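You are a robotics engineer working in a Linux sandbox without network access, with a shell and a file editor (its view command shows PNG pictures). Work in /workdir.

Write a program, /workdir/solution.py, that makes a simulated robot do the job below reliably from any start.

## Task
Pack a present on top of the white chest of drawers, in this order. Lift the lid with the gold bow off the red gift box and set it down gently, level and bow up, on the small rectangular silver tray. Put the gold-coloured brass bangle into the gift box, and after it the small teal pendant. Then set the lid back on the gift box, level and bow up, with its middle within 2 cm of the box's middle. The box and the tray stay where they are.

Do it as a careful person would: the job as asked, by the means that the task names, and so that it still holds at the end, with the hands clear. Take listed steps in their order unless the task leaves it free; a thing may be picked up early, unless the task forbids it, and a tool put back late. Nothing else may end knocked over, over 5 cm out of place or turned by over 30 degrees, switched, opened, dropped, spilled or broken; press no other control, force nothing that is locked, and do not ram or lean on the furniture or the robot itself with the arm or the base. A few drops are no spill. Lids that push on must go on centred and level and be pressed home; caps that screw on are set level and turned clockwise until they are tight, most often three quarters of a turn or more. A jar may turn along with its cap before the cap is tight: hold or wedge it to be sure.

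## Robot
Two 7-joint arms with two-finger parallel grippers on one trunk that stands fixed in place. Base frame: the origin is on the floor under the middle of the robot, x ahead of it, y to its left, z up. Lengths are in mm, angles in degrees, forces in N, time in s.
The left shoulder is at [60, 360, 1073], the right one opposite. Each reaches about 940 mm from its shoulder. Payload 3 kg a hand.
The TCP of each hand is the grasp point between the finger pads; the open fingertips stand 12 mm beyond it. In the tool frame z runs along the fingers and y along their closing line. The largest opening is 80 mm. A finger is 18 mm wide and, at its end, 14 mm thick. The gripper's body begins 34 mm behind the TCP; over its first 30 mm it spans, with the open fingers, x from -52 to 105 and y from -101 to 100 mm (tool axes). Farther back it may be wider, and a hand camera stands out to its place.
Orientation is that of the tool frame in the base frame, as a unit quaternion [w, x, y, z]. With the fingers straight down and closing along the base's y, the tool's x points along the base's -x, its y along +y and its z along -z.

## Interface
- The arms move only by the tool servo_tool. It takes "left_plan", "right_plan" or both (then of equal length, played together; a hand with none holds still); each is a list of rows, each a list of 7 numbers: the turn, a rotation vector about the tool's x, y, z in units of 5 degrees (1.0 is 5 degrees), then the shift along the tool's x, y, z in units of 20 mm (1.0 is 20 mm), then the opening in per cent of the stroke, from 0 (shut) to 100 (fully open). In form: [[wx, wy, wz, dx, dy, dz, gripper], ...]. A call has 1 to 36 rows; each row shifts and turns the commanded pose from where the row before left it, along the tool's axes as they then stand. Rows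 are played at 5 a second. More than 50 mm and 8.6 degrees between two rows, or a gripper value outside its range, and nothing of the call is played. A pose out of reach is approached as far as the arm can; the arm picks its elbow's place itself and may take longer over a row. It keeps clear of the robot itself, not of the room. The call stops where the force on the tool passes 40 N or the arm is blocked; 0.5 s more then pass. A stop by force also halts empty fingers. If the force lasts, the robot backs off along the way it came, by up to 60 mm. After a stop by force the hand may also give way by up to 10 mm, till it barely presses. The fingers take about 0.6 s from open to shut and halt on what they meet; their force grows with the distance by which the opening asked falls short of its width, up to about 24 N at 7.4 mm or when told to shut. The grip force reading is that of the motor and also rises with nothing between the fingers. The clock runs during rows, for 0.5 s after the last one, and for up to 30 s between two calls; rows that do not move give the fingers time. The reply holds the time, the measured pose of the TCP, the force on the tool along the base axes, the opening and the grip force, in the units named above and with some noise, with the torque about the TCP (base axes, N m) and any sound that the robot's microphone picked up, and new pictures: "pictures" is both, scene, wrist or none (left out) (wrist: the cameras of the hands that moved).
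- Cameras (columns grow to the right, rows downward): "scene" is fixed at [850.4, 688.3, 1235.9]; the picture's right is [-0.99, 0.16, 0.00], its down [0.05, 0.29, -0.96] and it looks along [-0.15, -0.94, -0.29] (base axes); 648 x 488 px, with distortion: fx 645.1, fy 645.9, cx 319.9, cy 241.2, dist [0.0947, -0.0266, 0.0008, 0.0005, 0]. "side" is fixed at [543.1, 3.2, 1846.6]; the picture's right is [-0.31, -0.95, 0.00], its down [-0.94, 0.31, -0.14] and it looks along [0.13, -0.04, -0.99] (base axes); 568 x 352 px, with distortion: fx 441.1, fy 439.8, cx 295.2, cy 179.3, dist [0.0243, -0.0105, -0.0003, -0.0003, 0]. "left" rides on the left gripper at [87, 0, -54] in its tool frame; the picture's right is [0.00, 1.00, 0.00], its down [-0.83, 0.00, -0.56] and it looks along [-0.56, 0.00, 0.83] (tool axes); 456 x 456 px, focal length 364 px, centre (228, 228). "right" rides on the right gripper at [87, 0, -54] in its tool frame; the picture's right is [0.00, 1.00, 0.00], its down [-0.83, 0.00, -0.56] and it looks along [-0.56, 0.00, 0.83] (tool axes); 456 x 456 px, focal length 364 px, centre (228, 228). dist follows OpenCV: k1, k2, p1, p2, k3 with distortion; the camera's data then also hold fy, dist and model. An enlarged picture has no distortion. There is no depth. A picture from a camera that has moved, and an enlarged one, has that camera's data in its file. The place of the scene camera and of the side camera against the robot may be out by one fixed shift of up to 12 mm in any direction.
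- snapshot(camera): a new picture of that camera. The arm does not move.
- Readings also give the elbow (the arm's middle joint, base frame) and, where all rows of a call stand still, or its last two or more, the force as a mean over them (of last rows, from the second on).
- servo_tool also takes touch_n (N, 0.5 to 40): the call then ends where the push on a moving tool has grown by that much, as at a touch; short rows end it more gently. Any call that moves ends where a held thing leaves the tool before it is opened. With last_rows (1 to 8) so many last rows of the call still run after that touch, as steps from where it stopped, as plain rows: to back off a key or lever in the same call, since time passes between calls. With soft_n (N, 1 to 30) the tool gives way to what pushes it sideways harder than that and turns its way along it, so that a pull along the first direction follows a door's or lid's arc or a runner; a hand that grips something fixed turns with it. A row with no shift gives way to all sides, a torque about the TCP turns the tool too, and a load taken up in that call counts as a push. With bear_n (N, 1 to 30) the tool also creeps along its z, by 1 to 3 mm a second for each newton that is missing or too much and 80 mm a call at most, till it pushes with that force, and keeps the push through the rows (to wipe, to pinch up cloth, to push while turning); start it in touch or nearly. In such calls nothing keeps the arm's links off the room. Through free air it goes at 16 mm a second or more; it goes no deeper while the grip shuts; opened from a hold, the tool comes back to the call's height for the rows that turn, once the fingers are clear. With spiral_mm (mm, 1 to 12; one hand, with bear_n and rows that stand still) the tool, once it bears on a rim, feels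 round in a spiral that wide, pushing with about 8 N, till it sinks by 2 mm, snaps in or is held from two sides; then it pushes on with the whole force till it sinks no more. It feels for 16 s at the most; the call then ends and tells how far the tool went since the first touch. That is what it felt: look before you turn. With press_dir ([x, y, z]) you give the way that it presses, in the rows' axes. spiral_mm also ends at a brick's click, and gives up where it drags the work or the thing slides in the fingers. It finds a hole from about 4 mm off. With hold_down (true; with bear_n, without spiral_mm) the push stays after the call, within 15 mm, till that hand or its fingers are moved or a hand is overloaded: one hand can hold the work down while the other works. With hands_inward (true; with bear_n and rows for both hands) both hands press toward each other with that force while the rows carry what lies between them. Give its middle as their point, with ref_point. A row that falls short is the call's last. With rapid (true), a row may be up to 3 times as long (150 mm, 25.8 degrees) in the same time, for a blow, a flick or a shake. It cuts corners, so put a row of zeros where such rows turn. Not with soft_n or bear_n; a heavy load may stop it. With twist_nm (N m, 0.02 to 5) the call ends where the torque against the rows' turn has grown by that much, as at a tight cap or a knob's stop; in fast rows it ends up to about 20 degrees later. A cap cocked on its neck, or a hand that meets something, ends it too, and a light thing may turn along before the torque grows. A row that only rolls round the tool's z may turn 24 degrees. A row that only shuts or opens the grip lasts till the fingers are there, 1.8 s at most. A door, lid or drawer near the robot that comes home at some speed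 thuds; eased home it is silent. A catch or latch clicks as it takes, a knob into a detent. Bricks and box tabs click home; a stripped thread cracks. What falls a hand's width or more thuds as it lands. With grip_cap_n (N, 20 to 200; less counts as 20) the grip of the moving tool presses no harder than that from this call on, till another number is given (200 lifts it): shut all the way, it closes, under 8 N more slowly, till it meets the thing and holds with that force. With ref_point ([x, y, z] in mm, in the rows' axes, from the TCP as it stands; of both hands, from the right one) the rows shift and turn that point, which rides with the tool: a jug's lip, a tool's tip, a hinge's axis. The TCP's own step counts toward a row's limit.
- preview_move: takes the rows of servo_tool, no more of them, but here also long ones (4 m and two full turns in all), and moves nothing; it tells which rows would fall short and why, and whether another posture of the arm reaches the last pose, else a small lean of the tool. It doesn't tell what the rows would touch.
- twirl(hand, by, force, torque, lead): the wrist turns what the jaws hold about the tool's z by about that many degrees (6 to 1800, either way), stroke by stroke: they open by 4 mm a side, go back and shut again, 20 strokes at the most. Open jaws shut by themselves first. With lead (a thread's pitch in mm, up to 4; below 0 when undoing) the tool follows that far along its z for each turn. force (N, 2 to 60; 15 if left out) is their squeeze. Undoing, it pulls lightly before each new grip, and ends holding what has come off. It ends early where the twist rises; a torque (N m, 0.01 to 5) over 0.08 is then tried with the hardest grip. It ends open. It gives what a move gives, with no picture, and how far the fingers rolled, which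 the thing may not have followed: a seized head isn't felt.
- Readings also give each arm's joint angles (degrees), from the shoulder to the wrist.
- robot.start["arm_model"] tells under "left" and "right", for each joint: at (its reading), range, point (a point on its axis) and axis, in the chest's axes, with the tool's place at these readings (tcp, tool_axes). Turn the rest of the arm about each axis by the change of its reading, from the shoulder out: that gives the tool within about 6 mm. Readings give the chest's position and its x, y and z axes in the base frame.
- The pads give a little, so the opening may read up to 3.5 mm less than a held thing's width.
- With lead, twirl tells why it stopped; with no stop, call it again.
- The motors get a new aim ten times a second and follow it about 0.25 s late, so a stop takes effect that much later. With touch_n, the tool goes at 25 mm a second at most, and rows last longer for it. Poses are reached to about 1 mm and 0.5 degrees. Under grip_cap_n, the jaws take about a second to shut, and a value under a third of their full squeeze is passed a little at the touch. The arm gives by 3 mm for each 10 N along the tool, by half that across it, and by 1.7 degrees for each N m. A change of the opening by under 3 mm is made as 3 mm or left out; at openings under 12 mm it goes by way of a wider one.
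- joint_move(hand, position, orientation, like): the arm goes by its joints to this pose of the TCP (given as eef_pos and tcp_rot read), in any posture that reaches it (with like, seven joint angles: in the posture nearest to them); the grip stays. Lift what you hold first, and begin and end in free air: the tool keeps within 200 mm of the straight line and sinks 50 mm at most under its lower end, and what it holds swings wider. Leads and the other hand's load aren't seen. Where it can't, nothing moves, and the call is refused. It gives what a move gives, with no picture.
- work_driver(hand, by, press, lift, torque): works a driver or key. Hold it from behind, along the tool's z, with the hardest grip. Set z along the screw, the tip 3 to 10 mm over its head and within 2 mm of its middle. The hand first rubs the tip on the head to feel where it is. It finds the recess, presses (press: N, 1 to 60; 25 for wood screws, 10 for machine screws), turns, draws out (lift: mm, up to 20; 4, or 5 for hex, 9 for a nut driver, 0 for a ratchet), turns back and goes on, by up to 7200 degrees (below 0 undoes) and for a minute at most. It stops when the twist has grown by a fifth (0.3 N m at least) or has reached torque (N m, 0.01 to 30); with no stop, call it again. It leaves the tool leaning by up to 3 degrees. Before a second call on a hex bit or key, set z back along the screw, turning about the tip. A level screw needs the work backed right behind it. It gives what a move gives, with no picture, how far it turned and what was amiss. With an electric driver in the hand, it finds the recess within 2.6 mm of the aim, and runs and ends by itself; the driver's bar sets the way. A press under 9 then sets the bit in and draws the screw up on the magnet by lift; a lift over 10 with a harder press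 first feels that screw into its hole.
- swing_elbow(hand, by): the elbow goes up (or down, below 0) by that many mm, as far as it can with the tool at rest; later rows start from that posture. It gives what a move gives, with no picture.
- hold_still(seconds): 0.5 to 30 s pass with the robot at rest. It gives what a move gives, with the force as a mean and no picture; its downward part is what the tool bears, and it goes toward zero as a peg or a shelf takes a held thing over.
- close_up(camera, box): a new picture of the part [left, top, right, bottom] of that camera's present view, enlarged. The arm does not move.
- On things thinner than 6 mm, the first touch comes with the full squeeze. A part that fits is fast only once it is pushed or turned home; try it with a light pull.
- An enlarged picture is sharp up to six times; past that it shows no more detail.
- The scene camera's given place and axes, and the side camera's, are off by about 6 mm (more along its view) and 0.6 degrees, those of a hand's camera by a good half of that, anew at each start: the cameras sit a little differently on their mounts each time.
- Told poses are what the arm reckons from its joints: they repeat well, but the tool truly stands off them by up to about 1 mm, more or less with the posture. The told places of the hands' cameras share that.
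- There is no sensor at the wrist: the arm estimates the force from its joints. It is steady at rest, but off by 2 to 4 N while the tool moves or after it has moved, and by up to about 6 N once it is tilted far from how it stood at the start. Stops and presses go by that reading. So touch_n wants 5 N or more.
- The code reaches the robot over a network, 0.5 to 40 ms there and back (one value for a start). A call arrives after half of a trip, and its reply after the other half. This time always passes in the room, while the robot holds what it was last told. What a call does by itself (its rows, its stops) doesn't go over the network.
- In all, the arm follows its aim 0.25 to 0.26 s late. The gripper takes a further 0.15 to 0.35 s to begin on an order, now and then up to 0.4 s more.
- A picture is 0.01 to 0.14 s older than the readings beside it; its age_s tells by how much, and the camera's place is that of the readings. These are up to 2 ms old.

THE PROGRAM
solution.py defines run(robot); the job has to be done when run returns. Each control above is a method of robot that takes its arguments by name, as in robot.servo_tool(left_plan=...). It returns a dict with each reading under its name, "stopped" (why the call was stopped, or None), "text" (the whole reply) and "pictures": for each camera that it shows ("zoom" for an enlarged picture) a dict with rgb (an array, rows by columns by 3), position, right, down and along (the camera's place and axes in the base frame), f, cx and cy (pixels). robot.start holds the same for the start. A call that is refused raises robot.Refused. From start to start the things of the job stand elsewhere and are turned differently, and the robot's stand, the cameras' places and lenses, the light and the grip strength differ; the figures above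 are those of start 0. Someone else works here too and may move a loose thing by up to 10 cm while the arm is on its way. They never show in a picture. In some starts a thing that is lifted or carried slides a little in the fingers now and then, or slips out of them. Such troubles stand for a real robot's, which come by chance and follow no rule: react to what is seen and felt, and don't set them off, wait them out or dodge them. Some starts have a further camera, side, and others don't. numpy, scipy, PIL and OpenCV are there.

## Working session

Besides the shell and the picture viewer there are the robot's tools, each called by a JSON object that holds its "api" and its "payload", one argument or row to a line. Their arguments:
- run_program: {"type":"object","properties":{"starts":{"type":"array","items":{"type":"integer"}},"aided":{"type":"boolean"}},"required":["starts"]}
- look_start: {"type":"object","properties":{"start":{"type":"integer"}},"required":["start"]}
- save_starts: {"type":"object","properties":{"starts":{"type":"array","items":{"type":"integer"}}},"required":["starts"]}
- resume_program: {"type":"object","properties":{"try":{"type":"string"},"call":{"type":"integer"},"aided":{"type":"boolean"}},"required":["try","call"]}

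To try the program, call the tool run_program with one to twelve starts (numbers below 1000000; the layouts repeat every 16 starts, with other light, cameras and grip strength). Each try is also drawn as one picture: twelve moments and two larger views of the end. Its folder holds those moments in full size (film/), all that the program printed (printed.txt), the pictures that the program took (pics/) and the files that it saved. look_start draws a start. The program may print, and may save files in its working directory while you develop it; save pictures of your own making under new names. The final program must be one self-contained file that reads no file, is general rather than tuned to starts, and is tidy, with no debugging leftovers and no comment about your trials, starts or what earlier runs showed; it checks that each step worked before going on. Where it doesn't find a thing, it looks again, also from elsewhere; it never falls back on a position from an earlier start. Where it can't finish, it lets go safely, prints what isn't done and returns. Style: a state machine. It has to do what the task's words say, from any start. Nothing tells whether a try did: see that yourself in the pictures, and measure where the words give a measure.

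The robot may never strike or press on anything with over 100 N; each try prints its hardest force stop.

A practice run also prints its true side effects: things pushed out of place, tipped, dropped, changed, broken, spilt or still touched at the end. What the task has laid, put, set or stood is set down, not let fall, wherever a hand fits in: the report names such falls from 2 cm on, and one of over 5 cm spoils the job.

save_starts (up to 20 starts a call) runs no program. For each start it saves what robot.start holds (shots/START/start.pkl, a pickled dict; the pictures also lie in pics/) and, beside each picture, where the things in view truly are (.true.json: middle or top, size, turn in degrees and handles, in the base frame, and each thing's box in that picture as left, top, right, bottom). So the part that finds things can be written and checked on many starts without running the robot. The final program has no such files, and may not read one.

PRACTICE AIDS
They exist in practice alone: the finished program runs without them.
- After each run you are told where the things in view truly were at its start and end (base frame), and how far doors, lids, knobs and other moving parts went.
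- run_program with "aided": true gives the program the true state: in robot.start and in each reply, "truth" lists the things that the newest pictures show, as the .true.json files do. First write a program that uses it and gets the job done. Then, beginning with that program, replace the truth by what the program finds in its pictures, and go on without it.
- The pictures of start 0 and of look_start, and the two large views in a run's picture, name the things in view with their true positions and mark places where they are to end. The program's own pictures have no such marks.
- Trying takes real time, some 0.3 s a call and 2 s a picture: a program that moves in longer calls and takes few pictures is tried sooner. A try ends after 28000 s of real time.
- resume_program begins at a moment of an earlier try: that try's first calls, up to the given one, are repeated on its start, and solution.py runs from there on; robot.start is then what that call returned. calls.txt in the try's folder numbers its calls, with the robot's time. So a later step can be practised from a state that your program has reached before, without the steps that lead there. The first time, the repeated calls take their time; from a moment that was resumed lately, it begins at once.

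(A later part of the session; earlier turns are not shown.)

```bash
cd /workdir && grep -v "^      #" runs/026_start131/trace.txt | cut -c1-170 | sed -n 1,110p
```

```text
STATE survey 0
    locate lid -> [800.8, -72.7, 860.0] yaw 0.2 tilt 0.0   nfit 2 [800.7, -72.1, 861.2] yaw 0.3 tilt 1.9 0.94 1.00 | [800.8, -72.7, 860.3] yaw 0.2 tilt 0.0 0.94 1.00
    locate tray -> [748.0, 64.0, 860.0] yaw 8.0 tilt 0.0   nfit 0 
    locate bangle -> [834.0, -181.0, 860.0] yaw -0.0 tilt 0.0   nfit 2 [835.5, -180.3, 856.4] yaw -2.8 tilt 0.7 0.74 1.00 | [834.0, -181.0, 859.7] yaw 1.2 tilt 0.0 0.70 1
    locate pendant -> [666.9, -109.4, 853.6] yaw 54.8 tilt 0.0   nfit 2 [666.9, -109.4, 853.6] yaw -0.2 tilt 0.0 0.74 1.00 | [666.5, -108.8, 859.9] yaw 0.1 tilt 0.0 0.53 
STATE choose 0
    plan lid right score 31 lean 15 head 4
STATE approach 0
    locate lid -> [799.6, -72.9, 866.0] yaw 0.4 tilt 0.0   nfit 2 [799.6, -72.8, 864.6] yaw 0.4 tilt 0.2 0.78 1.00 | [799.6, -72.9, 864.8] yaw 0.4 tilt 0.0 0.79 1.00
    locate lid -> [799.4, -73.2, 866.0] yaw 0.4 tilt 0.0   nfit 2 [799.4, -73.1, 864.3] yaw 0.3 tilt 0.6 0.81 0.86 | [799.4, -73.2, 864.8] yaw 0.4 tilt 0.0 0.80 0.86
STATE grasp 0
    still_held True held [-11.6  -0.1  49.8]   nfit 2 [799.4, -73.3, 907.3] yaw 3.9 tilt 0.3 0.99 0.47 | [799.4, -73.3, 907.3] yaw 3.9 tilt 0.3 0.99 0.47
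STATE carry 0
    still_held True held [-11.5  -0.3  49.5]   nfit 2 [664.6, 19.2, 908.0] yaw 27.8 tilt 0.4 0.99 0.73 | [664.6, 19.2, 908.0] yaw 27.8 tilt 0.4 0.99 0.73
STATE set_down 0
    still_held True held [-11.4  -0.1  49.9]   nfit 2 [748.4, 63.0, 888.7] yaw 28.5 tilt 0.6 0.99 0.73 | [748.4, 63.0, 888.7] yaw 28.5 tilt 0.6 0.99 0.73
STATE check 0
    locate lid -> [747.7, 64.0, 869.0] yaw 27.9 tilt 0.0   nfit 2 [747.7, 64.0, 867.7] yaw 27.9 tilt 0.2 0.76 1.00 | [747.7, 64.0, 867.8] yaw 27.9 tilt 0.0 0.76 1.00
STATE choose 0
    plan bangle right score 26 lean 20 head 7
STATE approach 1
    locate bangle -> [834.9, -181.1, 860.0] yaw -0.0 tilt 0.0   nfit 2 [835.0, -181.1, 859.4] yaw -0.2 tilt 1.2 0.84 1.00 | [834.9, -181.1, 859.3] yaw 1.5 tilt 0.0 0.85 1
    locate bangle -> [834.7, -181.3, 860.0] yaw 0.0 tilt 0.0   nfit 2 [834.7, -181.3, 858.4] yaw -1.7 tilt 0.4 0.96 0.69 | [834.7, -181.3, 858.8] yaw -3.7 tilt 0.0 0.95 0
STATE grasp 1
    still_held True held [-5.  -0.2 19.2]   nfit 2 [834.4, -179.6, 879.3] yaw -0.8 tilt 0.5 0.96 0.51 | [834.4, -179.6, 879.4] yaw -0.8 tilt 0.4 0.96 0.51
STATE carry 1
    still_held True held [-5.2 -0.2 19.5]   nfit 2 [724.4, -43.9, 908.3] yaw -30.4 tilt 0.2 0.95 0.51 | [724.4, -43.9, 908.3] yaw -30.6 tilt 0.2 0.95 0.51
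    locate box -> None   nfit 26 [756.2, 61.8, 860.0] yaw 72.9 tilt 0.0 0.08 0.30 | [755.6, 63.1, 860.0] yaw 74.2 tilt 0.0 0.10 0.29
STATE set_aside 1
STATE survey 1
    locate box -> None   nfit 62 [786.3, -7.4, 860.0] yaw 79.6 tilt 0.0 0.06 1.00 | [788.5, -7.5, 860.0] yaw 82.0 tilt 0.0 0.04 1.00
    locate lid -> [747.7, 64.8, 869.0] yaw 27.4 tilt 0.0   nfit 2 [747.6, 64.7, 867.4] yaw 27.2 tilt 2.1 0.83 1.00 | [747.7, 64.8, 868.7] yaw 27.4 tilt 0.0 0.82 1.00
    locate bangle -> [834.7, -180.8, 860.0] yaw -0.2 tilt 0.0   nfit 2 [835.6, -180.7, 857.3] yaw 1.6 tilt 0.5 0.81 1.00 | [834.7, -180.8, 859.4] yaw 2.9 tilt 0.0 0.78 1.
    locate pendant -> [666.7, -108.3, 860.0] yaw 53.0 tilt 0.0   nfit 2 [666.2, -109.1, 854.3] yaw 58.5 tilt 0.0 0.74 1.00 | [666.7, -108.3, 859.9] yaw 63.0 tilt 0.0 0.65
STATE choose 1
    plan bangle right score 22 lean 20 head -0
STATE approach 1
    locate bangle -> [835.3, -181.3, 860.0] yaw -0.2 tilt 0.0   nfit 2 [835.3, -181.3, 859.2] yaw 1.4 tilt 1.2 0.84 1.00 | [835.3, -181.3, 859.2] yaw 2.3 tilt 0.0 0.84 1.
    locate bangle -> [835.4, -181.9, 860.0] yaw -0.2 tilt 0.0   nfit 2 [835.4, -181.8, 858.6] yaw -1.6 tilt 0.5 0.96 0.69 | [835.4, -181.9, 858.9] yaw -3.4 tilt 0.0 0.96 
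STATE grasp 1
    still_held True held [-5.5  0.  19.4]   nfit 2 [834.6, -182.3, 878.7] yaw -1.3 tilt 0.7 0.97 0.50 | [834.6, -182.3, 878.7] yaw -1.3 tilt 0.7 0.97 0.50
STATE carry 1
    still_held True held [-5.7 -0.1 19.6]   nfit 2 [725.6, -44.0, 908.6] yaw -22.3 tilt 0.2 0.95 0.50 | [725.6, -44.0, 908.6] yaw -22.2 tilt 0.2 0.95 0.50
    locate box -> None   nfit 26 [755.7, 64.6, 860.0] yaw 78.5 tilt 0.0 0.00 0.28 | [755.0, 64.7, 860.0] yaw 77.8 tilt 0.0 0.11 0.28
STATE set_aside 1
STATE survey 1
    locate box -> None   nfit 62 [755.8, 64.7, 860.0] yaw 79.6 tilt 0.0 0.11 1.00 | [755.9, 64.6, 860.0] yaw 79.9 tilt 0.0 0.11 1.00
    locate lid -> [748.5, 65.4, 869.0] yaw 27.7 tilt 0.0   nfit 2 [748.1, 64.8, 866.4] yaw 27.4 tilt 1.9 0.83 1.00 | [748.5, 65.4, 868.6] yaw 27.7 tilt 0.0 0.74 1.00
    locate bangle -> [838.9, -183.5, 860.0] yaw -0.5 tilt 0.0   nfit 2 [840.9, -183.0, 856.4] yaw 3.5 tilt 0.8 0.77 1.00 | [838.9, -183.5, 859.7] yaw 7.0 tilt 0.0 0.65 1.
    locate pendant -> [667.7, -108.4, 860.0] yaw 53.1 tilt 0.0   nfit 4 [667.3, -109.0, 855.1] yaw -1.7 tilt 0.0 0.71 1.00 | [667.7, -108.4, 859.9] yaw -1.9 tilt 0.0 0.54
STATE choose 1
    plan bangle right score 21 lean 15 head -38
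STATE approach 1
    locate bangle -> [840.2, -184.4, 860.0] yaw -0.5 tilt 0.0   nfit 2 [840.2, -184.4, 859.2] yaw 0.3 tilt 0.9 0.87 1.00 | [840.2, -184.4, 859.2] yaw -0.1 tilt 0.0 0.86 1
    locate bangle -> [840.1, -184.8, 860.0] yaw -0.5 tilt 0.0   nfit 2 [839.9, -184.6, 858.5] yaw -1.1 tilt 0.7 0.96 0.70 | [840.1, -184.8, 858.9] yaw -1.7 tilt 0.0 0.97 
STATE grasp 1
    still_held True held [-3.5 -0.  19.2]   nfit 2 [840.0, -184.5, 878.4] yaw 0.4 tilt 0.8 0.98 0.55 | [840.0, -184.5, 878.4] yaw 0.3 tilt 0.8 0.98 0.55
STATE carry 1
    still_held True held [-3.  -0.1 18.8]   nfit 2 [720.2, -82.5, 949.3] yaw 45.3 tilt 0.6 0.98 0.54 | [720.2, -82.5, 949.3] yaw 45.2 tilt 0.6 0.98 0.54
    locate box -> None   nfit 26 [740.9, -36.1, 860.0] yaw 76.6 tilt 0.0 0.05 0.80 | [740.9, -36.2, 860.0] yaw 76.4 tilt 0.0 0.05 0.80
STATE set_aside 1
STATE survey 1
    locate box -> None   nfit 62 [1000.2, -475.8, 860.0] yaw 83.9 tilt 0.0 0.09 1.00 | [1000.4, -476.1, 860.0] yaw 84.3 tilt 0.0 0.10 1.00
    locate lid -> [748.1, 65.3, 869.0] yaw 27.6 tilt 0.0   nfit 2 [747.2, 65.5, 867.2] yaw 27.4 tilt 3.9 0.80 1.00 | [748.1, 65.3, 868.6] yaw 27.6 tilt 0.0 0.73 1.00
    locate bangle -> [840.1, -182.8, 860.0] yaw -0.3 tilt 0.0   nfit 2 [841.7, -182.7, 856.7] yaw 2.7 tilt 0.9 0.76 1.00 | [840.1, -182.8, 859.6] yaw 3.4 tilt 0.0 0.72 1.
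    locate pendant -> [667.4, -108.3, 860.0] yaw 54.2 tilt 0.0   nfit 8 [664.7, -114.5, 879.3] yaw 0.7 tilt 0.0 0.24 1.00 | [666.8, -108.4, 859.9] yaw 0.6 tilt 0.0 0.57 1
STATE choose 1
    plan bangle right score 21 lean 15 head -30
STATE approach 1
    locate bangle -> [841.0, -184.2, 860.0] yaw -0.3 tilt 0.0   nfit 2 [841.0, -184.2, 859.1] yaw 0.8 tilt 0.8 0.84 1.00 | [841.0, -184.2, 859.2] yaw 0.5 tilt 0.0 0.83 1.
    locate bangle -> [840.9, -184.2, 860.0] yaw -0.3 tilt 0.0   nfit 2 [840.6, -184.1, 858.6] yaw -0.3 tilt 0.4 0.97 0.71 | [840.9, -184.2, 858.8] yaw -0.6 tilt 0.0 0.97 
STATE grasp 1
    still_held True held [-4.  -0.2 19.7]   nfit 2 [840.2, -184.2, 878.2] yaw -0.1 tilt 0.9 0.97 0.53 | [840.3, -184.2, 878.2] yaw -0.1 tilt 0.9 0.97 0.52
STATE carry 1
    still_held True held [-3.7 -0.3 19.5]   nfit 2 [721.9, -52.5, 907.2] yaw 15.7 tilt 0.2 0.98 0.53 | [721.9, -52.5, 907.2] yaw 15.7 tilt 0.2 0.98 0.53
    locate box -> None   nfit 26 [706.1, -12.7, 860.0] yaw 77.1 tilt 0.0 0.00 0.38 | [706.1, -12.7, 860.0] yaw 77.1 tilt 0.0 0.00 0.38
STATE set_aside 1
STATE survey 1
    locate box -> None   nfit 62 [1004.5, -516.4, 860.0] yaw 83.2 tilt 0.0 0.08 1.00 | [1004.5, -516.4, 860.0] yaw 83.6 tilt 0.0 0.09 1.00
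    locate lid -> [748.7, 65.3, 869.0] yaw 27.8 tilt 0.0   nfit 2 [748.1, 64.5, 866.0] yaw 27.4 tilt 1.9 0.82 1.00 | [748.7, 65.3, 868.6] yaw 27.8 tilt 0.0 0.72 1.00
    locate bangle -> [839.8, -183.8, 860.0] yaw -0.4 tilt 0.0   nfit 2 [841.3, -183.2, 856.6] yaw 2.5 tilt 0.8 0.79 1.00 | [839.8, -183.8, 859.6] yaw 2.6 tilt 0.0 0.68 1.
    locate pendant -> [667.7, -108.4, 860.0] yaw 53.0 tilt 0.0   nfit 8 [664.4, -114.7, 879.3] yaw 0.4 tilt 0.0 0.25 1.00 | [666.5, -108.8, 859.9] yaw -0.1 tilt 0.0 0.57 
STATE choose 1
    plan bangle right score 22 lean 15 head -30
STATE approach 1
    locate bangle -> [841.0, -184.3, 860.0] yaw -0.4 tilt 0.0   nfit 2 [841.0, -184.3, 859.3] yaw 0.2 tilt 0.9 0.88 1.00 | [841.0, -184.3, 859.3] yaw 0.7 tilt 0.0 0.88 1.
    locate bangle -> [840.8, -184.4, 860.0] yaw -0.3 tilt 0.0   nfit 2 [840.5, -184.3, 858.5] yaw -0.6 tilt 0.6 0.96 0.71 | [840.8, -184.4, 858.9] yaw -1.0 tilt 0.0 0.97 
STATE grasp 1
    still_held True held [-3.3 -0.2 20.5]   nfit 2 [840.9, -183.6, 877.7] yaw -0.1 tilt 0.8 0.97 0.54 | [840.9, -183.7, 877.7] yaw 0.1 tilt 0.8 0.96 0.54
STATE carry 1
    still_held True held [-3.2 -0.3 20.4]   nfit 2 [721.7, -52.4, 908.3] yaw 15.4 tilt 0.5 0.96 0.54 | [721.7, -52.4, 908.3] yaw 15.3 tilt 0.5 0.96 0.54
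    locate box -> None   nfit 26 [702.0, -14.0, 860.0] yaw 75.0 tilt 0.0 0.00 0.36 | [702.0, -14.0, 860.0] yaw 75.0 tilt 0.0 0.00 0.36
STATE set_aside 1
STATE survey 1
    locate box -> None   nfit 62 [1001.4, -519.0, 860.0] yaw 76.2 tilt 0.0 0.10 1.00 | [1001.1, -514.4, 860.0] yaw 69.5 tilt 0.0 0.11 1.00
    locate lid -> [748.4, 65.6, 869.0] yaw 27.7 tilt 0.0   nfit 2 [747.7, 65.8, 867.1] yaw 27.4 tilt 4.0 0.78 1.00 | [748.4, 65.6, 868.7] yaw 27.7 tilt 0.0 0.73 1.00
    locate bangle -> [839.2, -182.6, 860.0] yaw -0.4 tilt 0.0   nfit 2 [840.8, -182.4, 856.1] yaw 1.0 tilt 0.8 0.79 1.00 | [839.2, -182.6, 859.4] yaw 1.6 tilt 0.0 0.71 1.
    locate pendant -> [667.0, -108.1, 860.0] yaw 50.6 tilt 0.0   nfit 2 [667.1, -108.8, 854.1] yaw 56.8 tilt 0.0 0.72 1.00 | [667.0, -108.1, 859.9] yaw 60.6 tilt 0.0 0.57
STATE choose 1
    plan bangle right score 16 lean 15 head -53
STATE approach 1
    locate bangle -> [839.8, -184.1, 860.0] yaw -0.3 tilt 0.0   nfit 2 [839.7, -184.1, 859.0] yaw -1.0 tilt 0.4 0.82 1.00 | [839.8, -184.1, 859.0] yaw -0.8 tilt 0.0 0.82 
    locate bangle -> [839.3, -184.2, 860.0] yaw -0.3 tilt 0.0   nfit 2 [839.1, -183.9, 858.5] yaw -1.3 tilt 0.7 0.96 0.72 | [839.3, -184.2, 858.9] yaw -2.1 tilt 0.0 0.97 
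STATE grasp 1
    still_held True held [-3.5 -0.1 19.9]   nfit 2 [838.7, -183.3, 878.4] yaw 0.7 tilt 0.7 0.97 0.52 | [838.7, -183.3, 878.4] yaw 0.6 tilt 0.7 0.97 0.52
STATE carry 1
STATE set_aside 1
STATE survey 1
    locate box -> None   nfit 62 [1000.6, -519.0, 860.0] yaw 77.3 tilt 0.0 0.09 1.00 | [999.3, -517.6, 860.0] yaw 76.0 tilt 0.0 0.08 1.00
    locate lid -> [748.1, 65.4, 869.0] yaw 27.7 tilt 0.0   nfit 2 [747.7, 64.7, 866.7] yaw 27.5 tilt 1.9 0.83 1.00 | [748.1, 65.4, 868.7] yaw 27.7 tilt 0.0 0.75 1.00
```

```bash
cd /workdir && cat src/a_head.py src/e_room.py
```

```text
"""Pack a present: lid onto the tray, bangle and pendant into the gift box, lid back on.

Lengths are in mm and angles in degrees, in the base frame unless noted. The hands work with
their cameras on the far side, leaning forward: that reaches under the wall cabinet and lets
the cameras look straight down.
"""
from collections import namedtuple
from copy import copy
from itertools import product

import cv2
import numpy as np
from scipy import ndimage
from scipy.spatial import cKDTree
from scipy.spatial.transform import Rotation

HANDS = ("left", "right")
SIDE = {"left": 1.0, "right": -1.0}
UP = np.array([0.0, 0.0, 1.0])

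# The furniture.
TOP = 860.0
TOP_DEPTH, TOP_WIDTH = 470.0, 930.0
CABINET_BEHIND_FRONT = 306.0
CABINET_UNDERSIDE = TOP + 245.0

# The things. Each has its origin in the middle of its underside.
LID_HALF, LID_HEIGHT, LID_ROUND, LID_BEVEL = 44.5, 29.0, 6.0, 2.5
KNOT_TOP, LOOP_TURN, RIBBON_HALF = 52.0, 7.0, 9.25
LID_SEAT = 6.0
BOX_HALF, BOX_INSIDE, BOX_HEIGHT, BOX_FLOOR = 40.2, 38.7, 32.0, 4.0
TRAY_HALF, TRAY_HEIGHT = (65.0, 45.0), 9.0
RING_OUTSIDE, RING_INSIDE, RING_HEIGHT = 33.6, 31.8, 16.0
DISC_RADIUS, DISC_HEIGHT, FACE_RADIUS, EYE_REACH = 13.0, 5.5, 11.5, 21.0

# The gripper, in its own frame.
STROKE = 80.0
FINGER_HALF, FINGER_TIP, FINGER_THICK = 10.1, 12.0, 14.0
PAD_THICK, PAD_BACK = 9.0, -3.1
PAD_PROFILE = ((10.1, PAD_BACK), (-10.1, PAD_BACK), (10.1, 9.8), (7.9, FINGER_TIP))


# ---------------------------------------------------------------- poses

def turn(vector):
    """The rotation matrix of a rotation vector."""
    return cv2.Rodrigues(np.radians(np.asarray(vector, float)))[0]


def turn_of(matrix):
    """The rotation vector of a rotation matrix."""
    return Rotation.from_matrix(matrix).as_rotvec(degrees=True)


def wrap(angle, period=360.0):
    return (angle + period / 2) % period - period / 2


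def toward(heading):
    return np.array([np.cos(np.radians(heading)), np.sin(np.radians(heading)), 0.0])


def heading_of(vector):
    return float(np.degrees(np.arctan2(vector[1], vector[0])))


def apart(a, b):
    """The level distance between two points."""
    return float(np.hypot(a[0] - b[0], a[1] - b[1]))


class Pose:
    """A place p and axes R (as columns)."""

    def __init__(self, p, R=np.eye(3)):
        self.p, self.R = np.asarray(p, float), R

    def __matmul__(self, other):
        return Pose(self(other.p), self.R @ other.R)

    def __call__(self, points):
        return np.asarray(points) @ self.R.T + self.p

    def inverse(self):
        return Pose(-self.R.T @ self.p, self.R.T)

    def moved(self, shift):
        return Pose(self.p + shift, self.R)

    def at_height(self, z):
        return Pose([self.p[0], self.p[1], z], self.R)

    def steps_to(self, goal, shift, angle):
        """Evenly spaced poses on the straight way to goal, the last being goal."""
        way, twist = goal.p - self.p, turn_of(self.R.T @ goal.R)
        n = int(np.ceil(max(np.linalg.norm(way) / shift, np.linalg.norm(twist) / angle, 1)))
        return [Pose(self.p + way * k / n, self.R @ turn(twist * k / n)) for k in range(1, n + 1)]

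    @property
    def yaw(self):
        return heading_of(self.R[:, 1]) - 90.0

    @property
    def tilt(self):
        return float(np.degrees(np.arccos(np.clip(self.R[2, 2], -1, 1))))


def level(x, y, z, yaw=0.0):
    return Pose([x, y, z], turn(UP * yaw))


def leaning(heading, lean):
    """Tool axes with the fingers leaning toward heading and the camera on the far side."""
    return turn(UP * heading) @ turn([0, -lean, 0]) @ np.diag([1.0, -1.0, -1.0])


def corners(xs, ys, zs):
    return np.array(list(product(xs, ys, zs)), float)


def circle(radius, z, n=48):
    a = np.linspace(0, 2 * np.pi, n, endpoint=False)
    return np.stack([radius * np.cos(a), radius * np.sin(a), np.full(n, z)], 1)


# ---------------------------------------------------------------- the room

def find_top(views):
    """The x of the top's front edge and the y of its middle, from where its white ends."""
    total = sum(view.plan((view.light - view.mask["thing"]).clip(0, 1) * view.free, TOP) for view in views)
    seen = sum(view.plan(view.free, TOP) for view in views)
    white = np.ma.masked_where(seen < 0.5, total / np.maximum(seen, 0.5))
    ahead = (white[4:] - white[:-4])[:120, np.abs(PLAN_Y) < 320].filled(0).mean(1)
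    row = 2 + int(np.argmax(ahead))
    across = (white[:, 4:] - white[:, :-4])[row + 4:row + 60].filled(0).mean(0)
    width = int(TOP_WIDTH / CELL)
    across = ndimage.uniform_filter1d(across, 5)
    column = 2 + int(np.argmax(across[:-width] - across[width:]))
    return float(PLAN_X[row]), float(PLAN_Y[column] + TOP_WIDTH / 2)


def silhouettes(view, front, known):
    """The convex outlines of what stands in a view behind the front edge, but for the known bodies."""
    mask = ((view.mask["thing"] * view.free) > 0.5).astype(np.uint8)
    blank(mask, view.project(corners((front - 150, front), (-700, 700), (TOP,))), 4)
    for points in known:
        blank(mask, view.project(points), 5)
    filled = np.zeros_like(mask)
    for contour in cv2.findContours(mask, cv2.RETR_EXTERNAL, cv2.CHAIN_APPROX_SIMPLE)[0]:
        cv2.fillConvexPoly(filled, cv2.convexHull(contour), 1)
    return filled


def clutter_heights(views, allowed, known):
    """For each cell of the plan, how high something stands there, leaving out the known bodies.

    A column rises while no view sees the white top through it. A wide thing would so seem tall: it is
    cut off well over the height at which it makes up most of its outline in the views.
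    """
    filled = [silhouettes(view, PLAN_X[allowed.any(1)][0], known) for view in views]
    free = [(view.free > 0.9).astype(np.uint8) for view in views]
    left = [mask & seen for mask, seen in zip(filled, free)]
    column, heights, rise = allowed > 0, np.zeros(allowed.shape), 4.0
    levels, gains = np.arange(0.0, 200.0, rise), []
    for z in TOP + levels:
        seen = np.array([view.plan(mask, z) for view, mask in zip(views, free)])
        full = np.array([view.plan(mask, z) for view, mask in zip(views, filled)])
        column &= np.all(full >= seen, 0) & (np.any(seen, 0) | (z > TOP))
        solid = cv2.morphologyEx(column.astype(np.uint8), cv2.MORPH_OPEN, band(0, 8).astype(np.uint8))
        if z == TOP:
            labels, count = ndimage.label(solid)
        heights += rise * solid
        gain = sum(view.plan(mask, z) & solid for view, mask in zip(views, left))
        gains.append(ndimage.sum(gain, labels, np.arange(count + 1)))
        for view, mask in zip(views, left):
            mask &= 1 - cv2.warpPerspective(solid, view.plan_to_picture(z), mask.shape[::-1])
    explained = np.cumsum(gains[1:], 0)
    enough = levels[1 + np.argmax(explained >= 0.6 * explained[-1], 0)]
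    wide = np.bincount(labels.ravel()) * CELL ** 2 > 4000
    return np.minimum(heights, np.where(wide, 2 * enough + 4, np.inf)[labels])


def block(half_x, half_y, low, high):
    """Points that fill a cuboid."""
    return corners(*(np.linspace(a, b, int((b - a) / 5) + 2)
                     for a, b in ((-half_x, half_x), (-half_y, half_y), (low, high))))


BODIES = {
    "lid": np.vstack([block(LID_HALF, LID_HALF, 0, LID_HEIGHT),
                      block(LID_HALF, 9, LID_HEIGHT, KNOT_TOP) @ turn(UP * LOOP_TURN).T]),
    "box": block(BOX_HALF, BOX_HALF, 0, BOX_HEIGHT),
    "tray": block(*TRAY_HALF, 0, TRAY_HEIGHT),
    "bangle": np.vstack([circle(RING_OUTSIDE, z) for z in (0, RING_HEIGHT / 2, RING_HEIGHT)]),
    "pendant": np.vstack([circle(DISC_RADIUS, 0, 16), circle(DISC_RADIUS, DISC_HEIGHT, 16), EYE]),
}
SYMMETRY = {"lid": 90.0, "box": 90.0, "tray": 180.0, "bangle": 0.1, "pendant": 360.0}


class Scene:
    """What is known of the top: where it is, the poses of the things, and the clutter on it."""

    def __init__(self, views):
        self.front, self.middle = find_top(views)
        self.on_top = np.outer((PLAN_X > self.front) & (PLAN_X < self.front + TOP_DEPTH),
                               np.abs(PLAN_Y - self.middle) < TOP_WIDTH / 2).astype(np.float32)
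        self.poses, self.face_down = {}, False
        self.clutter = np.zeros((0, 3))

    def map_clutter(self, views):
        heights = clutter_heights(views, self.on_top, [pose(BODIES[name]) for name, pose in self.poses.items()])
        rows, columns, levels = np.nonzero(heights[::2, ::2, None] >= np.arange(4.0, 204.0, 4.0))
        self.clutter = np.column_stack([PLAN_X[2 * rows], PLAN_Y[2 * columns], TOP + 4.0 * (levels + 1)])

    def note_obstacle(self, place):
        """Notes something that was felt under this place, as clutter that may be as big as the box."""
        self.clutter = np.vstack([self.clutter, block(55, 55, TOP, min(place[2], TOP + BOX_HEIGHT)) + [*place[:2], 0]])

    def with_pose(self, name, pose):
        other = copy(self)
        other.poses = {**self.poses, name: pose}
        return other

    def rest(self, name, place):
        """The height at which a thing lies level at a place."""
        def over(other, half):
            pose = self.poses.get(other)
            return other != name and pose is not None and np.all(np.abs(pose.inverse()(place)[:2]) < half)

        if name == "lid":
            return TOP + (LID_SEAT if over("box", 15) else TRAY_HEIGHT if over("tray", 30) else 0)
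        if name == "box":
            return TOP
        if over("lid", LID_HALF):
            return self.poses["lid"].p[2] + LID_HEIGHT
        return TOP + (BOX_FLOOR if over("box", BOX_INSIDE) or over("tray", TRAY_HALF) else 0)

    def locate(self, name, views, radius=np.inf):
        """Looks for a thing in the views, within radius of where it was, and notes its pose. Gives that or None."""
        old = self.poses.get(name)
        allowed = self.on_top
        if old is not None:
            allowed = allowed * (np.hypot(PLAN_X[:, None] - old.p[0], PLAN_Y - old.p[1]) < radius)
        if not allowed.any():
            return None
        if name == "tray":
            pose = find_tray(views, allowed)
        else:
            pose = find_thing(name, views, allowed, lambda place: self.rest(name, place), old)
        if name == "pendant":
            self.face_down = pose is None
        if name == "pendant" and self.face_down:
            if "lid" in self.poses:
                views = [view.without(self.poses["lid"](BODIES["lid"])) for view in views]
            pose = find_thing("pendant's back", views, allowed, lambda place: self.rest(name, place))
        if pose is not None:
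            period, last = SYMMETRY[name], old.yaw if old else 0.0
            pose = pose @ level(0, 0, 0, period * round(wrap(last - pose.yaw) / period))
            pose = self.poses[name] = turned_to_fit(name, pose, views)
        return pose

    def locate_box(self, views, radius=np.inf):
        """Looks for the open box; what is packed in it moves along, and is looked for as well."""
        before = self.poses["box"]
        packed = [name for name in ("bangle", "pendant") if self.holds("box", name)]
        pose = self.locate("box", views, radius)
        for name in packed if pose else ():
            self.poses[name] = self.poses[name].moved(pose.p - before.p)
            self.locate(name, views, 25)
        return pose

    def holds(self, target, name):
        """Whether a thing, as last seen, is where it belongs on or in its target."""
        if name not in self.poses or target not in self.poses:
            return False
        pose, off = self.poses[name], apart(self.poses[name].p, self.poses[target].p)
        height = pose.p[2] - TOP
        if target == "tray":
            return off < 18 and pose.tilt < 7 and abs(height - TRAY_HEIGHT) < 6
        if name == "lid":
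            return off < 10 and pose.tilt < 4 and height < LID_SEAT + 6
        if name == "bangle":
            return off < 12 and pose.tilt < 15 and height < BOX_FLOOR + 9
        return off < BOX_INSIDE and height < BOX_HEIGHT - 8

    def is_hidden(self, name):
        """Whether a thing, as last seen, is packed in the box or is the tray with the lid over it."""
        if name == "tray" and "tray" in self.poses and "lid" in self.poses:
            return np.all(np.abs(self.poses["tray"].inverse()(self.poses["lid"].p)[:2]) < np.add(TRAY_HALF, LID_HALF))
        return name != "lid" and self.holds("box", name)

    def tree(self, without):
        bodies = [pose(BODIES[name]) for name, pose in self.poses.items() if name not in without]
        return cKDTree(np.vstack([self.clutter, *bodies, np.zeros((1, 3))]), balanced_tree=False)
```

```bash
cd /workdir && cat src/f_plan.py src/d_hand.py
```

```text
# ---------------------------------------------------------------- planning

LEANS = (15, 20, 25, 30, 35, 39, 42, 45, 50)
ROOMY, TIGHT = 14.0, 4.0
EASY_REACH = 790.0

# The fingers' opening on the way in, as asked for the grip and as it then reads; the best lean.
Grip = namedtuple("Grip", "entry squeeze width lean")
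GRIPS = {"lid": Grip(38.0, 0.0, 17.0, 33), "bangle": Grip(12.0, 44.0, 33.0, 28), "pendant": Grip(37.0, 0.0, 24.6, 18)}
KNOT_GRIP, RING_GRIP, DISC_GRIP, DISC_RELEASE = 46.0, 4.5, 1.5, 6.5
HOOK_DEPTH, HOOK_LIFT = 9.0, 15.0

CARRY_HEIGHT, HOVER, SHORT = TOP + BOX_HEIGHT + 16.0, 20.0, 12.0

Station = namedtuple("Station", "score tool joints")


def at_box(scene, place):
    return "box" in scene.poses and apart(place, scene.poses["box"].p) < 70


def lift_at(scene, place):
    """How far the hand goes straight up and down over a thing at this place."""
    return max(HOVER, CARRY_HEIGHT - place[2] if at_box(scene, place) else 0)


class Space:
    """How clear of everything a hand stays. Its fingers and their load may touch the things in touched."""

    def __init__(self, scene, opening, touched=(), load=None):
        carried = () if load is None else (load[0],)
        self.front = scene.front
        self.for_body, self.for_tips = scene.tree(carried), scene.tree((*carried, *touched))
        self.tips, self.load = finger_spheres(opening), load
        if load is not None:
            underside = BODIES[load[0]][BODIES[load[0]][:, 2] < 1]
            self.tips = np.vstack([self.tips, np.insert(load[1](underside), 3, 1.0, axis=1)])

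    def gap(self, tree, spheres):
        x, _, z, radius = spheres.T
        things = tree.query(spheres[:, :3], distance_upper_bound=radius.max() + 30)[0]
        wall = self.front + TOP_DEPTH - x
        cabinet = np.hypot(np.maximum(self.front + CABINET_BEHIND_FRONT - x, 0), np.maximum(CABINET_UNDERSIDE - z, 0))
        return np.min(np.minimum.reduce([things, wall, cabinet]) - radius)

    def clearance(self, arm, joints, tool):
        """The least gap, that of the fingers counting double as their place is better known.
        A load that is not well over the top counts as tight."""
        body = np.vstack([arm.spheres(joints), placed(tool, HAND_SPHERES)])
        most = np.clip(tool(self.load[1].p)[0] - self.front, TIGHT + 1, 30) if self.load else 30
        return min(most, np.min(body[:, 2] - body[:, 3]) - TOP, self.gap(self.for_body, body),
                   2 * self.gap(self.for_tips, placed(tool, self.tips)))

    def along(self, arm, joints, poses, enough=TIGHT):
        """The least clearance on the straight ways between the poses, or the first that is under enough."""
        least = np.inf
        for a, b in zip(poses, poses[1:]):
            for tool in a.steps_to(b, 18, 6):
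                joints = arm.solve(joints, tool)
                least = -np.inf if joints is None else min(least, self.clearance(arm, joints, tool))
                if least < enough:
                    return least
        return least

    def rate(self, arm, joints, tool, cost, lift):
        """A station, scored by its clearance, also when lifted, and by how easily the arm stands there; or None."""
        askew, gap = abs(wrap(tool_heading(tool) - heading_of(tool.p - arm.shoulder))), np.inf
        for pose in (tool.moved(UP * lift), tool) if lift else (tool,):
            joints = arm.solve(joints, pose) if askew < 100 else None
            if joints is None or arm.slack(joints) < 0:
                return None
            gap = min(gap, self.clearance(arm, joints, pose))
            if gap < TIGHT:
                return None
        # A wrist that is bent backward makes the arm wind itself up.
        ease = 0.4 * min(arm.slack(joints), 25) - 0.1 * askew - max(askew - 75, 0) - max(-joints[5], 0)
        return Station(gap - 2 * max(ROOMY - gap, 0) + ease - cost, tool, joints)

    def best(self, arm, joints, options, lift=0.0):
        """The best station among options, which are (tool pose, cost); or None."""
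        stations = filter(None, (self.rate(arm, joints, tool, cost, lift) for tool, cost in options))
        return max(stations, key=lambda station: station.score, default=None)

    def headroom(self, arm, joints, tool, wanted):
        """The height to which the tool can rise and keep the wanted clearance."""
        z = tool.p[2]
        while z < TOP + 220 and self.along(arm, joints, [tool.at_height(z), tool.at_height(z + 8)], wanted) >= wanted:
            z += 8
        return z

    def route(self, arm, joints, start, goal):
        """The lowest and straightest roomy way to goal as a list of poses, else the clearest, else None.
        At each end it goes straight up as far as there is room, and out from under the cabinet if need be."""
        there = arm.solve(joints, goal)
        if there is None:
            return None
        now = self.clearance(arm, joints, start) - 1
        wanted = min(ROOMY, now, self.clearance(arm, there, goal) - 1)
        tops = self.headroom(arm, joints, start, wanted), self.headroom(arm, there, goal, wanted)
        base = min(max(start.p[2], goal.p[2]), TOP + 110)
        ways = []
        for rise, *shifts in product((0, 12, 25, 45, 70, 110), (0, 80, 170), (0, 80, 170)):
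            legs = []
            for end, top, shift in zip((start, goal), tops, shifts):
                up = end.at_height(np.clip(base + rise, end.p[2], top))
                out = up.moved([-shift, 0, 0])
                legs.append([end, up, out, out.at_height(max(base + rise, end.p[2])) if shift else out])
            way = distinct(legs[0]) + distinct(legs[1])[::-1]
            ways.append((6 * rise + sum(np.linalg.norm(a.p - b.p) for a, b in zip(way, way[1:])), way))
        best, best_gap = None, min(TIGHT - 2, now)
        for _, way in sorted(ways, key=lambda item: item[0]):
            gap = self.along(arm, joints, way, best_gap + 1 if best else best_gap)
            if gap >= best_gap + bool(best):
                best, best_gap = way[1:], gap
                if gap >= wanted:
                    break
        return best


def distinct(poses):
    """The poses without those that lie where the one before does."""
    return poses[:1] + [b for a, b in zip(poses, poses[1:]) if np.linalg.norm(a.p - b.p) > 1]


def tool_heading(tool):
    return heading_of(tool.R[:, 1]) + 90.0


def tip_depth(lean):
    """How far the fingertips reach under the TCP."""
    return FINGER_HALF * np.sin(np.radians(lean)) + FINGER_TIP * np.cos(np.radians(lean))


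def grips(name, lean):
    """Tool poses in a thing's frame, with their costs: they hold the lid by its knot, the bangle from
    inside, and the pendant by its rim, clear of its eye."""
    axes, spins = leaning(0, lean), np.arange(0, 360, 7.5)
    if name == "lid":
        place, costs = UP * KNOT_GRIP - 4.5 * axes[:, 2], {LOOP_TURN / 2: 0, LOOP_TURN / 2 + 180: 0}
    elif name == "bangle":
        # The more they lean, the sooner the fingers meet the box's rim.
        place, costs = (-2, 0, RING_GRIP + tip_depth(lean)), dict.fromkeys(spins, max(lean - 35, 0))
    else:
        place = (0, 0, DISC_GRIP + tip_depth(lean))
        costs = {spin: max(abs(wrap(spin, 180)) - 35, 0) ** 2 / 40 for spin in spins}
    return [(level(0, 0, 0, spin) @ Pose(place, axes), cost) for spin, cost in costs.items()]


def free_spots(scene, name):
    """A few places on the top with room for a thing, between the arms and where any lean suits them."""
    grid = corners(scene.front + np.arange(75.0, 290.0, 15.0), scene.middle + np.arange(-360.0, 361.0, 15.0), (TOP,))
    room = scene.tree([name]).query(grid + UP * 5)[0] - np.linalg.norm(BODIES[name][:, :2], axis=1).max()
    cost = np.hypot(grid[:, 0] - EASY_REACH, grid[:, 1] / 2) - 4 * np.minimum(room, 45) + 1000 * (room < 0)
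    spots = []
    for spot in grid[np.argsort(cost)]:
        if len(spots) < 4 and all(apart(spot, other) > 40 for other in spots):
            spots.append(spot)
    return spots


def seats(scene, name, target):
    """The poses in which a thing may be let go at its target, with their costs."""
    if target == "top":
        return [(level(*spot, yaw), 3 * rank) for rank, spot in enumerate(free_spots(scene, name))
                for yaw in range(0, 360, 20)]
    if target == "tray":
        # Turned against the tray, the lid bridges the tray's rims and lies level.
        base, height = "tray", TRAY_HEIGHT
        costs = {yaw: abs(yaw % 90 - 45) / 10 for yaw in range(0, 360, 5) if 20 <= yaw % 90 <= 70}
    elif name == "lid":
        base, height, costs = "box", LID_SEAT, dict.fromkeys(range(0, 360, 90), 0)
    elif name == "bangle":
        base, height, costs = "box", BOX_FLOOR, dict.fromkeys(np.arange(0, 360, 7.5), 0)
    else:
        base, height, costs = "bangle", BOX_FLOOR + DISC_RELEASE, dict.fromkeys(range(0, 360, 10), 0)
    pose = scene.poses[base]
    return [(level(*pose.p[:2], TOP + height, pose.yaw + yaw), cost) for yaw, cost in costs.items()]


def nesting(tool, held):
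    """Tool poses that seat a lid on a box that is a few mm off: its near corner dips past the box's rim
    and is drawn in till the box lies in it; then the lid is levelled. The last pose is the seat."""
    lid, rim = tool @ held, BOX_HEIGHT - LID_SEAT
    out = min((toward(lid.yaw + angle) for angle in range(45, 360, 90)), key=lambda way: way @ tool.R[:, 2])
    dipped = Pose(lid.p + UP * (rim + 3), turn(8 * np.cross(UP, out)) @ lid.R)
    way = (dipped.moved(4.5 * out + 8 * UP), dipped.moved(4.5 * out), dipped.moved(-4 * out),
           lid.moved(-5.5 * out + UP * (rim - 5)), lid.moved(-5.5 * out))
    return [pose @ held.inverse() for pose in way]


def vantages(tool, back, rise):
    """Tool poses behind and over tool from which to look at its place, with their costs."""
    return [(tool.moved(UP * (rise + higher) - (back + farther) * toward(tool_heading(tool))),
             0.3 * abs(higher) + 0.4 * abs(farther))
            for higher in (-30, -15, 0, 12, 25, 40, 60) for farther in (-30, -15, 0, 15, 30)]


def touched_at(target):
    return (target, "bangle", "pendant") if target == "box" else (target,)


def beneath(scene, name):
    """The thing and what it lies on or in."""
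    return [other for other, pose in scene.poses.items()
            if other == name or other in ("box", "tray") and apart(pose.p, scene.poses[name].p) < 30]


def best_place(scene, arm, joints, name, held, target):
    """The best station at which to let go of a thing that has the pose held in the tool's frame; or None.
    The hand feels its way into the box, so at a pinch it will do if the way is clear to a little short of there."""
    space = Space(scene, GRIPS[name].width, touched_at(target), (name, held))
    options = seats(scene, name, target)
    for short in (0.0, SHORT) if target == "box" and name != "lid" else (0.0,):
        tools = [(seat.moved(UP * short) @ held.inverse(), cost + 2 * short) for seat, cost in options]
        station = space.best(arm, joints, tools, lift_at(scene, options[0][0].p) - short)
        if station:
            return station._replace(tool=station.tool.moved(-UP * short))
    return None


# A hand, its pose in the thing's frame and its opening on the way in; for a drag, the shift.
Plan = namedtuple("Plan", "score hand grip opening shift")


def best_transfer(scene, hands, name, target, busy=None):
    """The hand and grip that best take a thing from where it lies to its target, or None."""
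    space, pose = Space(scene, GRIPS[name].entry, beneath(scene, name)), scene.poses[name]
    options = []
    for hand, lean in product(hands, LEANS):
        pick = space.best(hand.arm, hand.joints, [(pose @ grip, cost) for grip, cost in grips(name, lean)],
                          lift_at(scene, pose.p))
        if pick:
            options.append((pick, hand, 4 * (hand is busy) - 0.3 * abs(lean - GRIPS[name].lean)))
    best = None
    for pick, hand, bonus in sorted(options, key=lambda option: -option[0].score - option[2]):
        if best and best.score >= pick.score + bonus:
            break
        grip = pose.inverse() @ pick.tool
        place = best_place(scene, hand.arm, pick.joints, name, grip.inverse(), target)
        if place and not (best and best.score >= place.score + bonus):
            best = Plan(min(pick.score, place.score) + bonus, hand, grip, GRIPS[name].entry, None)
    return best


def best_relay(scene, hands, name, target):
    """How to move a thing that no one grip takes to its target to a free spot from which one does."""
    later = scene.with_pose(name, level(*free_spots(scene, name)[0]))
    return best_transfer(later, hands, name, target) and best_transfer(scene, hands, name, "top")


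def best_drag(scene, hands, least):
    """How to draw a bangle that is hard to reach nearer with one or both fingertips hooked into it; or None.
    Both the drag and the transfer after it have to score over least."""
    ring, options = scene.poses["bangle"], []
    for opening, aside, reach in ((0.0, 0, 24), (STROKE, 47, 26.5), (STROKE, -47, 26.5)):
        space = Space(scene, opening, ["bangle"])
        for hand, lean in product(hands, LEANS[3:-1]):
            c, s, _ = toward(lean)
            heel = FINGER_TIP * s - FINGER_HALF * c - HOOK_DEPTH * s / c
            hook = Pose((-reach - heel, aside, RING_HEIGHT - HOOK_DEPTH + tip_depth(lean)), leaning(0, lean))
            hooks = [(level(*ring.p, heading) @ hook, 0) for heading in range(-70, 60, 5)]
            station = space.best(hand.arm, hand.joints, hooks, HOOK_LIFT)
            if station:
                options.append((station, hand, opening))
    for station, hand, opening in sorted(options, key=lambda option: -option[0].score)[:6]:
        space, plans = Space(scene, opening, load=("bangle", station.tool.inverse() @ ring)), []
        for swerve, length in product((0, -25, 25), (65, 100)):
            shift = -length * toward(tool_heading(station.tool) + swerve)
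            gap = space.along(hand.arm, station.joints, [station.tool, station.tool.moved(shift)])
            score, later = min(station.score, 2 * gap), scene.with_pose("bangle", ring.moved(shift))
            after = gap >= TIGHT and score > least and best_transfer(later, [hand], "bangle", "box")
            if after and after.score > least:
                plans.append(Plan(0.7 * score + 0.3 * after.score, hand, ring.inverse() @ station.tool, opening, shift))
        if plans:
            return max(plans, key=lambda plan: plan.score)
    return None


# ---------------------------------------------------------------- moving a hand

FAST, CAREFUL, SLOW = (40.0, 8.0), (20.0, 5.0), (7.0, 2.0)
FEEL = 9.0


class Setback(Exception):
    """A move was cut short, or there is no clear way for it."""


class Hand:
    """One arm with its gripper and its camera."""

    def __init__(self, robot, name):
        self.robot, self.name = robot, name
        self.arm = Arm(name, robot.start)
        self.mount = MOUNT
        self.asked = STROKE
        self.easy_posture = None
        self.read(robot.start)
        self.first_view = View(robot.start["pictures"][name], self.pose, self.opening)

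    def read(self, reply):
        w, x, y, z = reply[self.name + "_tcp_rot"]
        self.pose = Pose(reply[self.name + "_eef_pos"], Rotation.from_quat([x, y, z, w]).as_matrix())
        self.joints = np.array(reply[self.name + "_joint angles"], float)
        self.opening = float(reply[self.name + "_opening"])

    def play(self, poses, **options):
        """Goes through the poses, one row each, and gives the last reply."""
        rows = []
        for a, b in zip([self.pose] + poses, poses):
            step = a.inverse() @ b
            rows.append([float(v) for v in (*turn_of(step.R) / 5, *step.p / 20, 100 * self.asked / STROKE)])
        for first in range(0, len(rows), 36):
            reply = self.robot.servo_tool(**{self.name + "_plan": rows[first:first + 36]}, **options)
            self.read(reply)
            if reply["stopped"]:
                break
        return reply

    def move(self, goal, pace=FAST):
        reply = self.play(self.pose.steps_to(goal, *pace))
        if reply["stopped"]:
            raise Setback(reply["stopped"])

    def lower(self, goal, beyond=FEEL, via=()):
        """Feels its way to goal and up to `beyond` lower, slowly at the end. Tells whether it touched."""
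        stops, poses = [self.pose, *via], []
        for a, b in zip(stops, via):
            poses += a.steps_to(b, 2.2, 2.0) + [b]
        near = goal.moved(UP * min(3.0, stops[-1].p[2] - goal.p[2]))
        poses += stops[-1].steps_to(near, 2.2, 2.0) + near.steps_to(goal.moved(-UP * beyond), 0.7, 2.0)
        return bool(self.play(poses, touch_n=6.0)["stopped"])

    def unwind(self):
        """Brings a wound-up shoulder back to its easy posture. The tool needs free air all round."""
        if np.abs(self.joints - self.easy_posture)[[0, 2]].max() > 45:
            x, y, z, w = Rotation.from_matrix(self.pose.R).as_quat().tolist()
            self.read(self.robot.joint_move(hand=self.name, position=self.pose.p.tolist(), orientation=[w, x, y, z],
                                            like=self.easy_posture.tolist()))

    def rise(self, by):
        self.move(self.pose.moved(UP * by), SLOW)

    def set_fingers(self, opening):
        self.asked = float(np.clip(opening, 0, STROKE))
        self.play([self.pose] * 2)

    def look(self):
        picture = self.play([self.pose], pictures="wrist")["pictures"][self.name]
        return View(picture, self.pose, self.opening, self.mount)
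```

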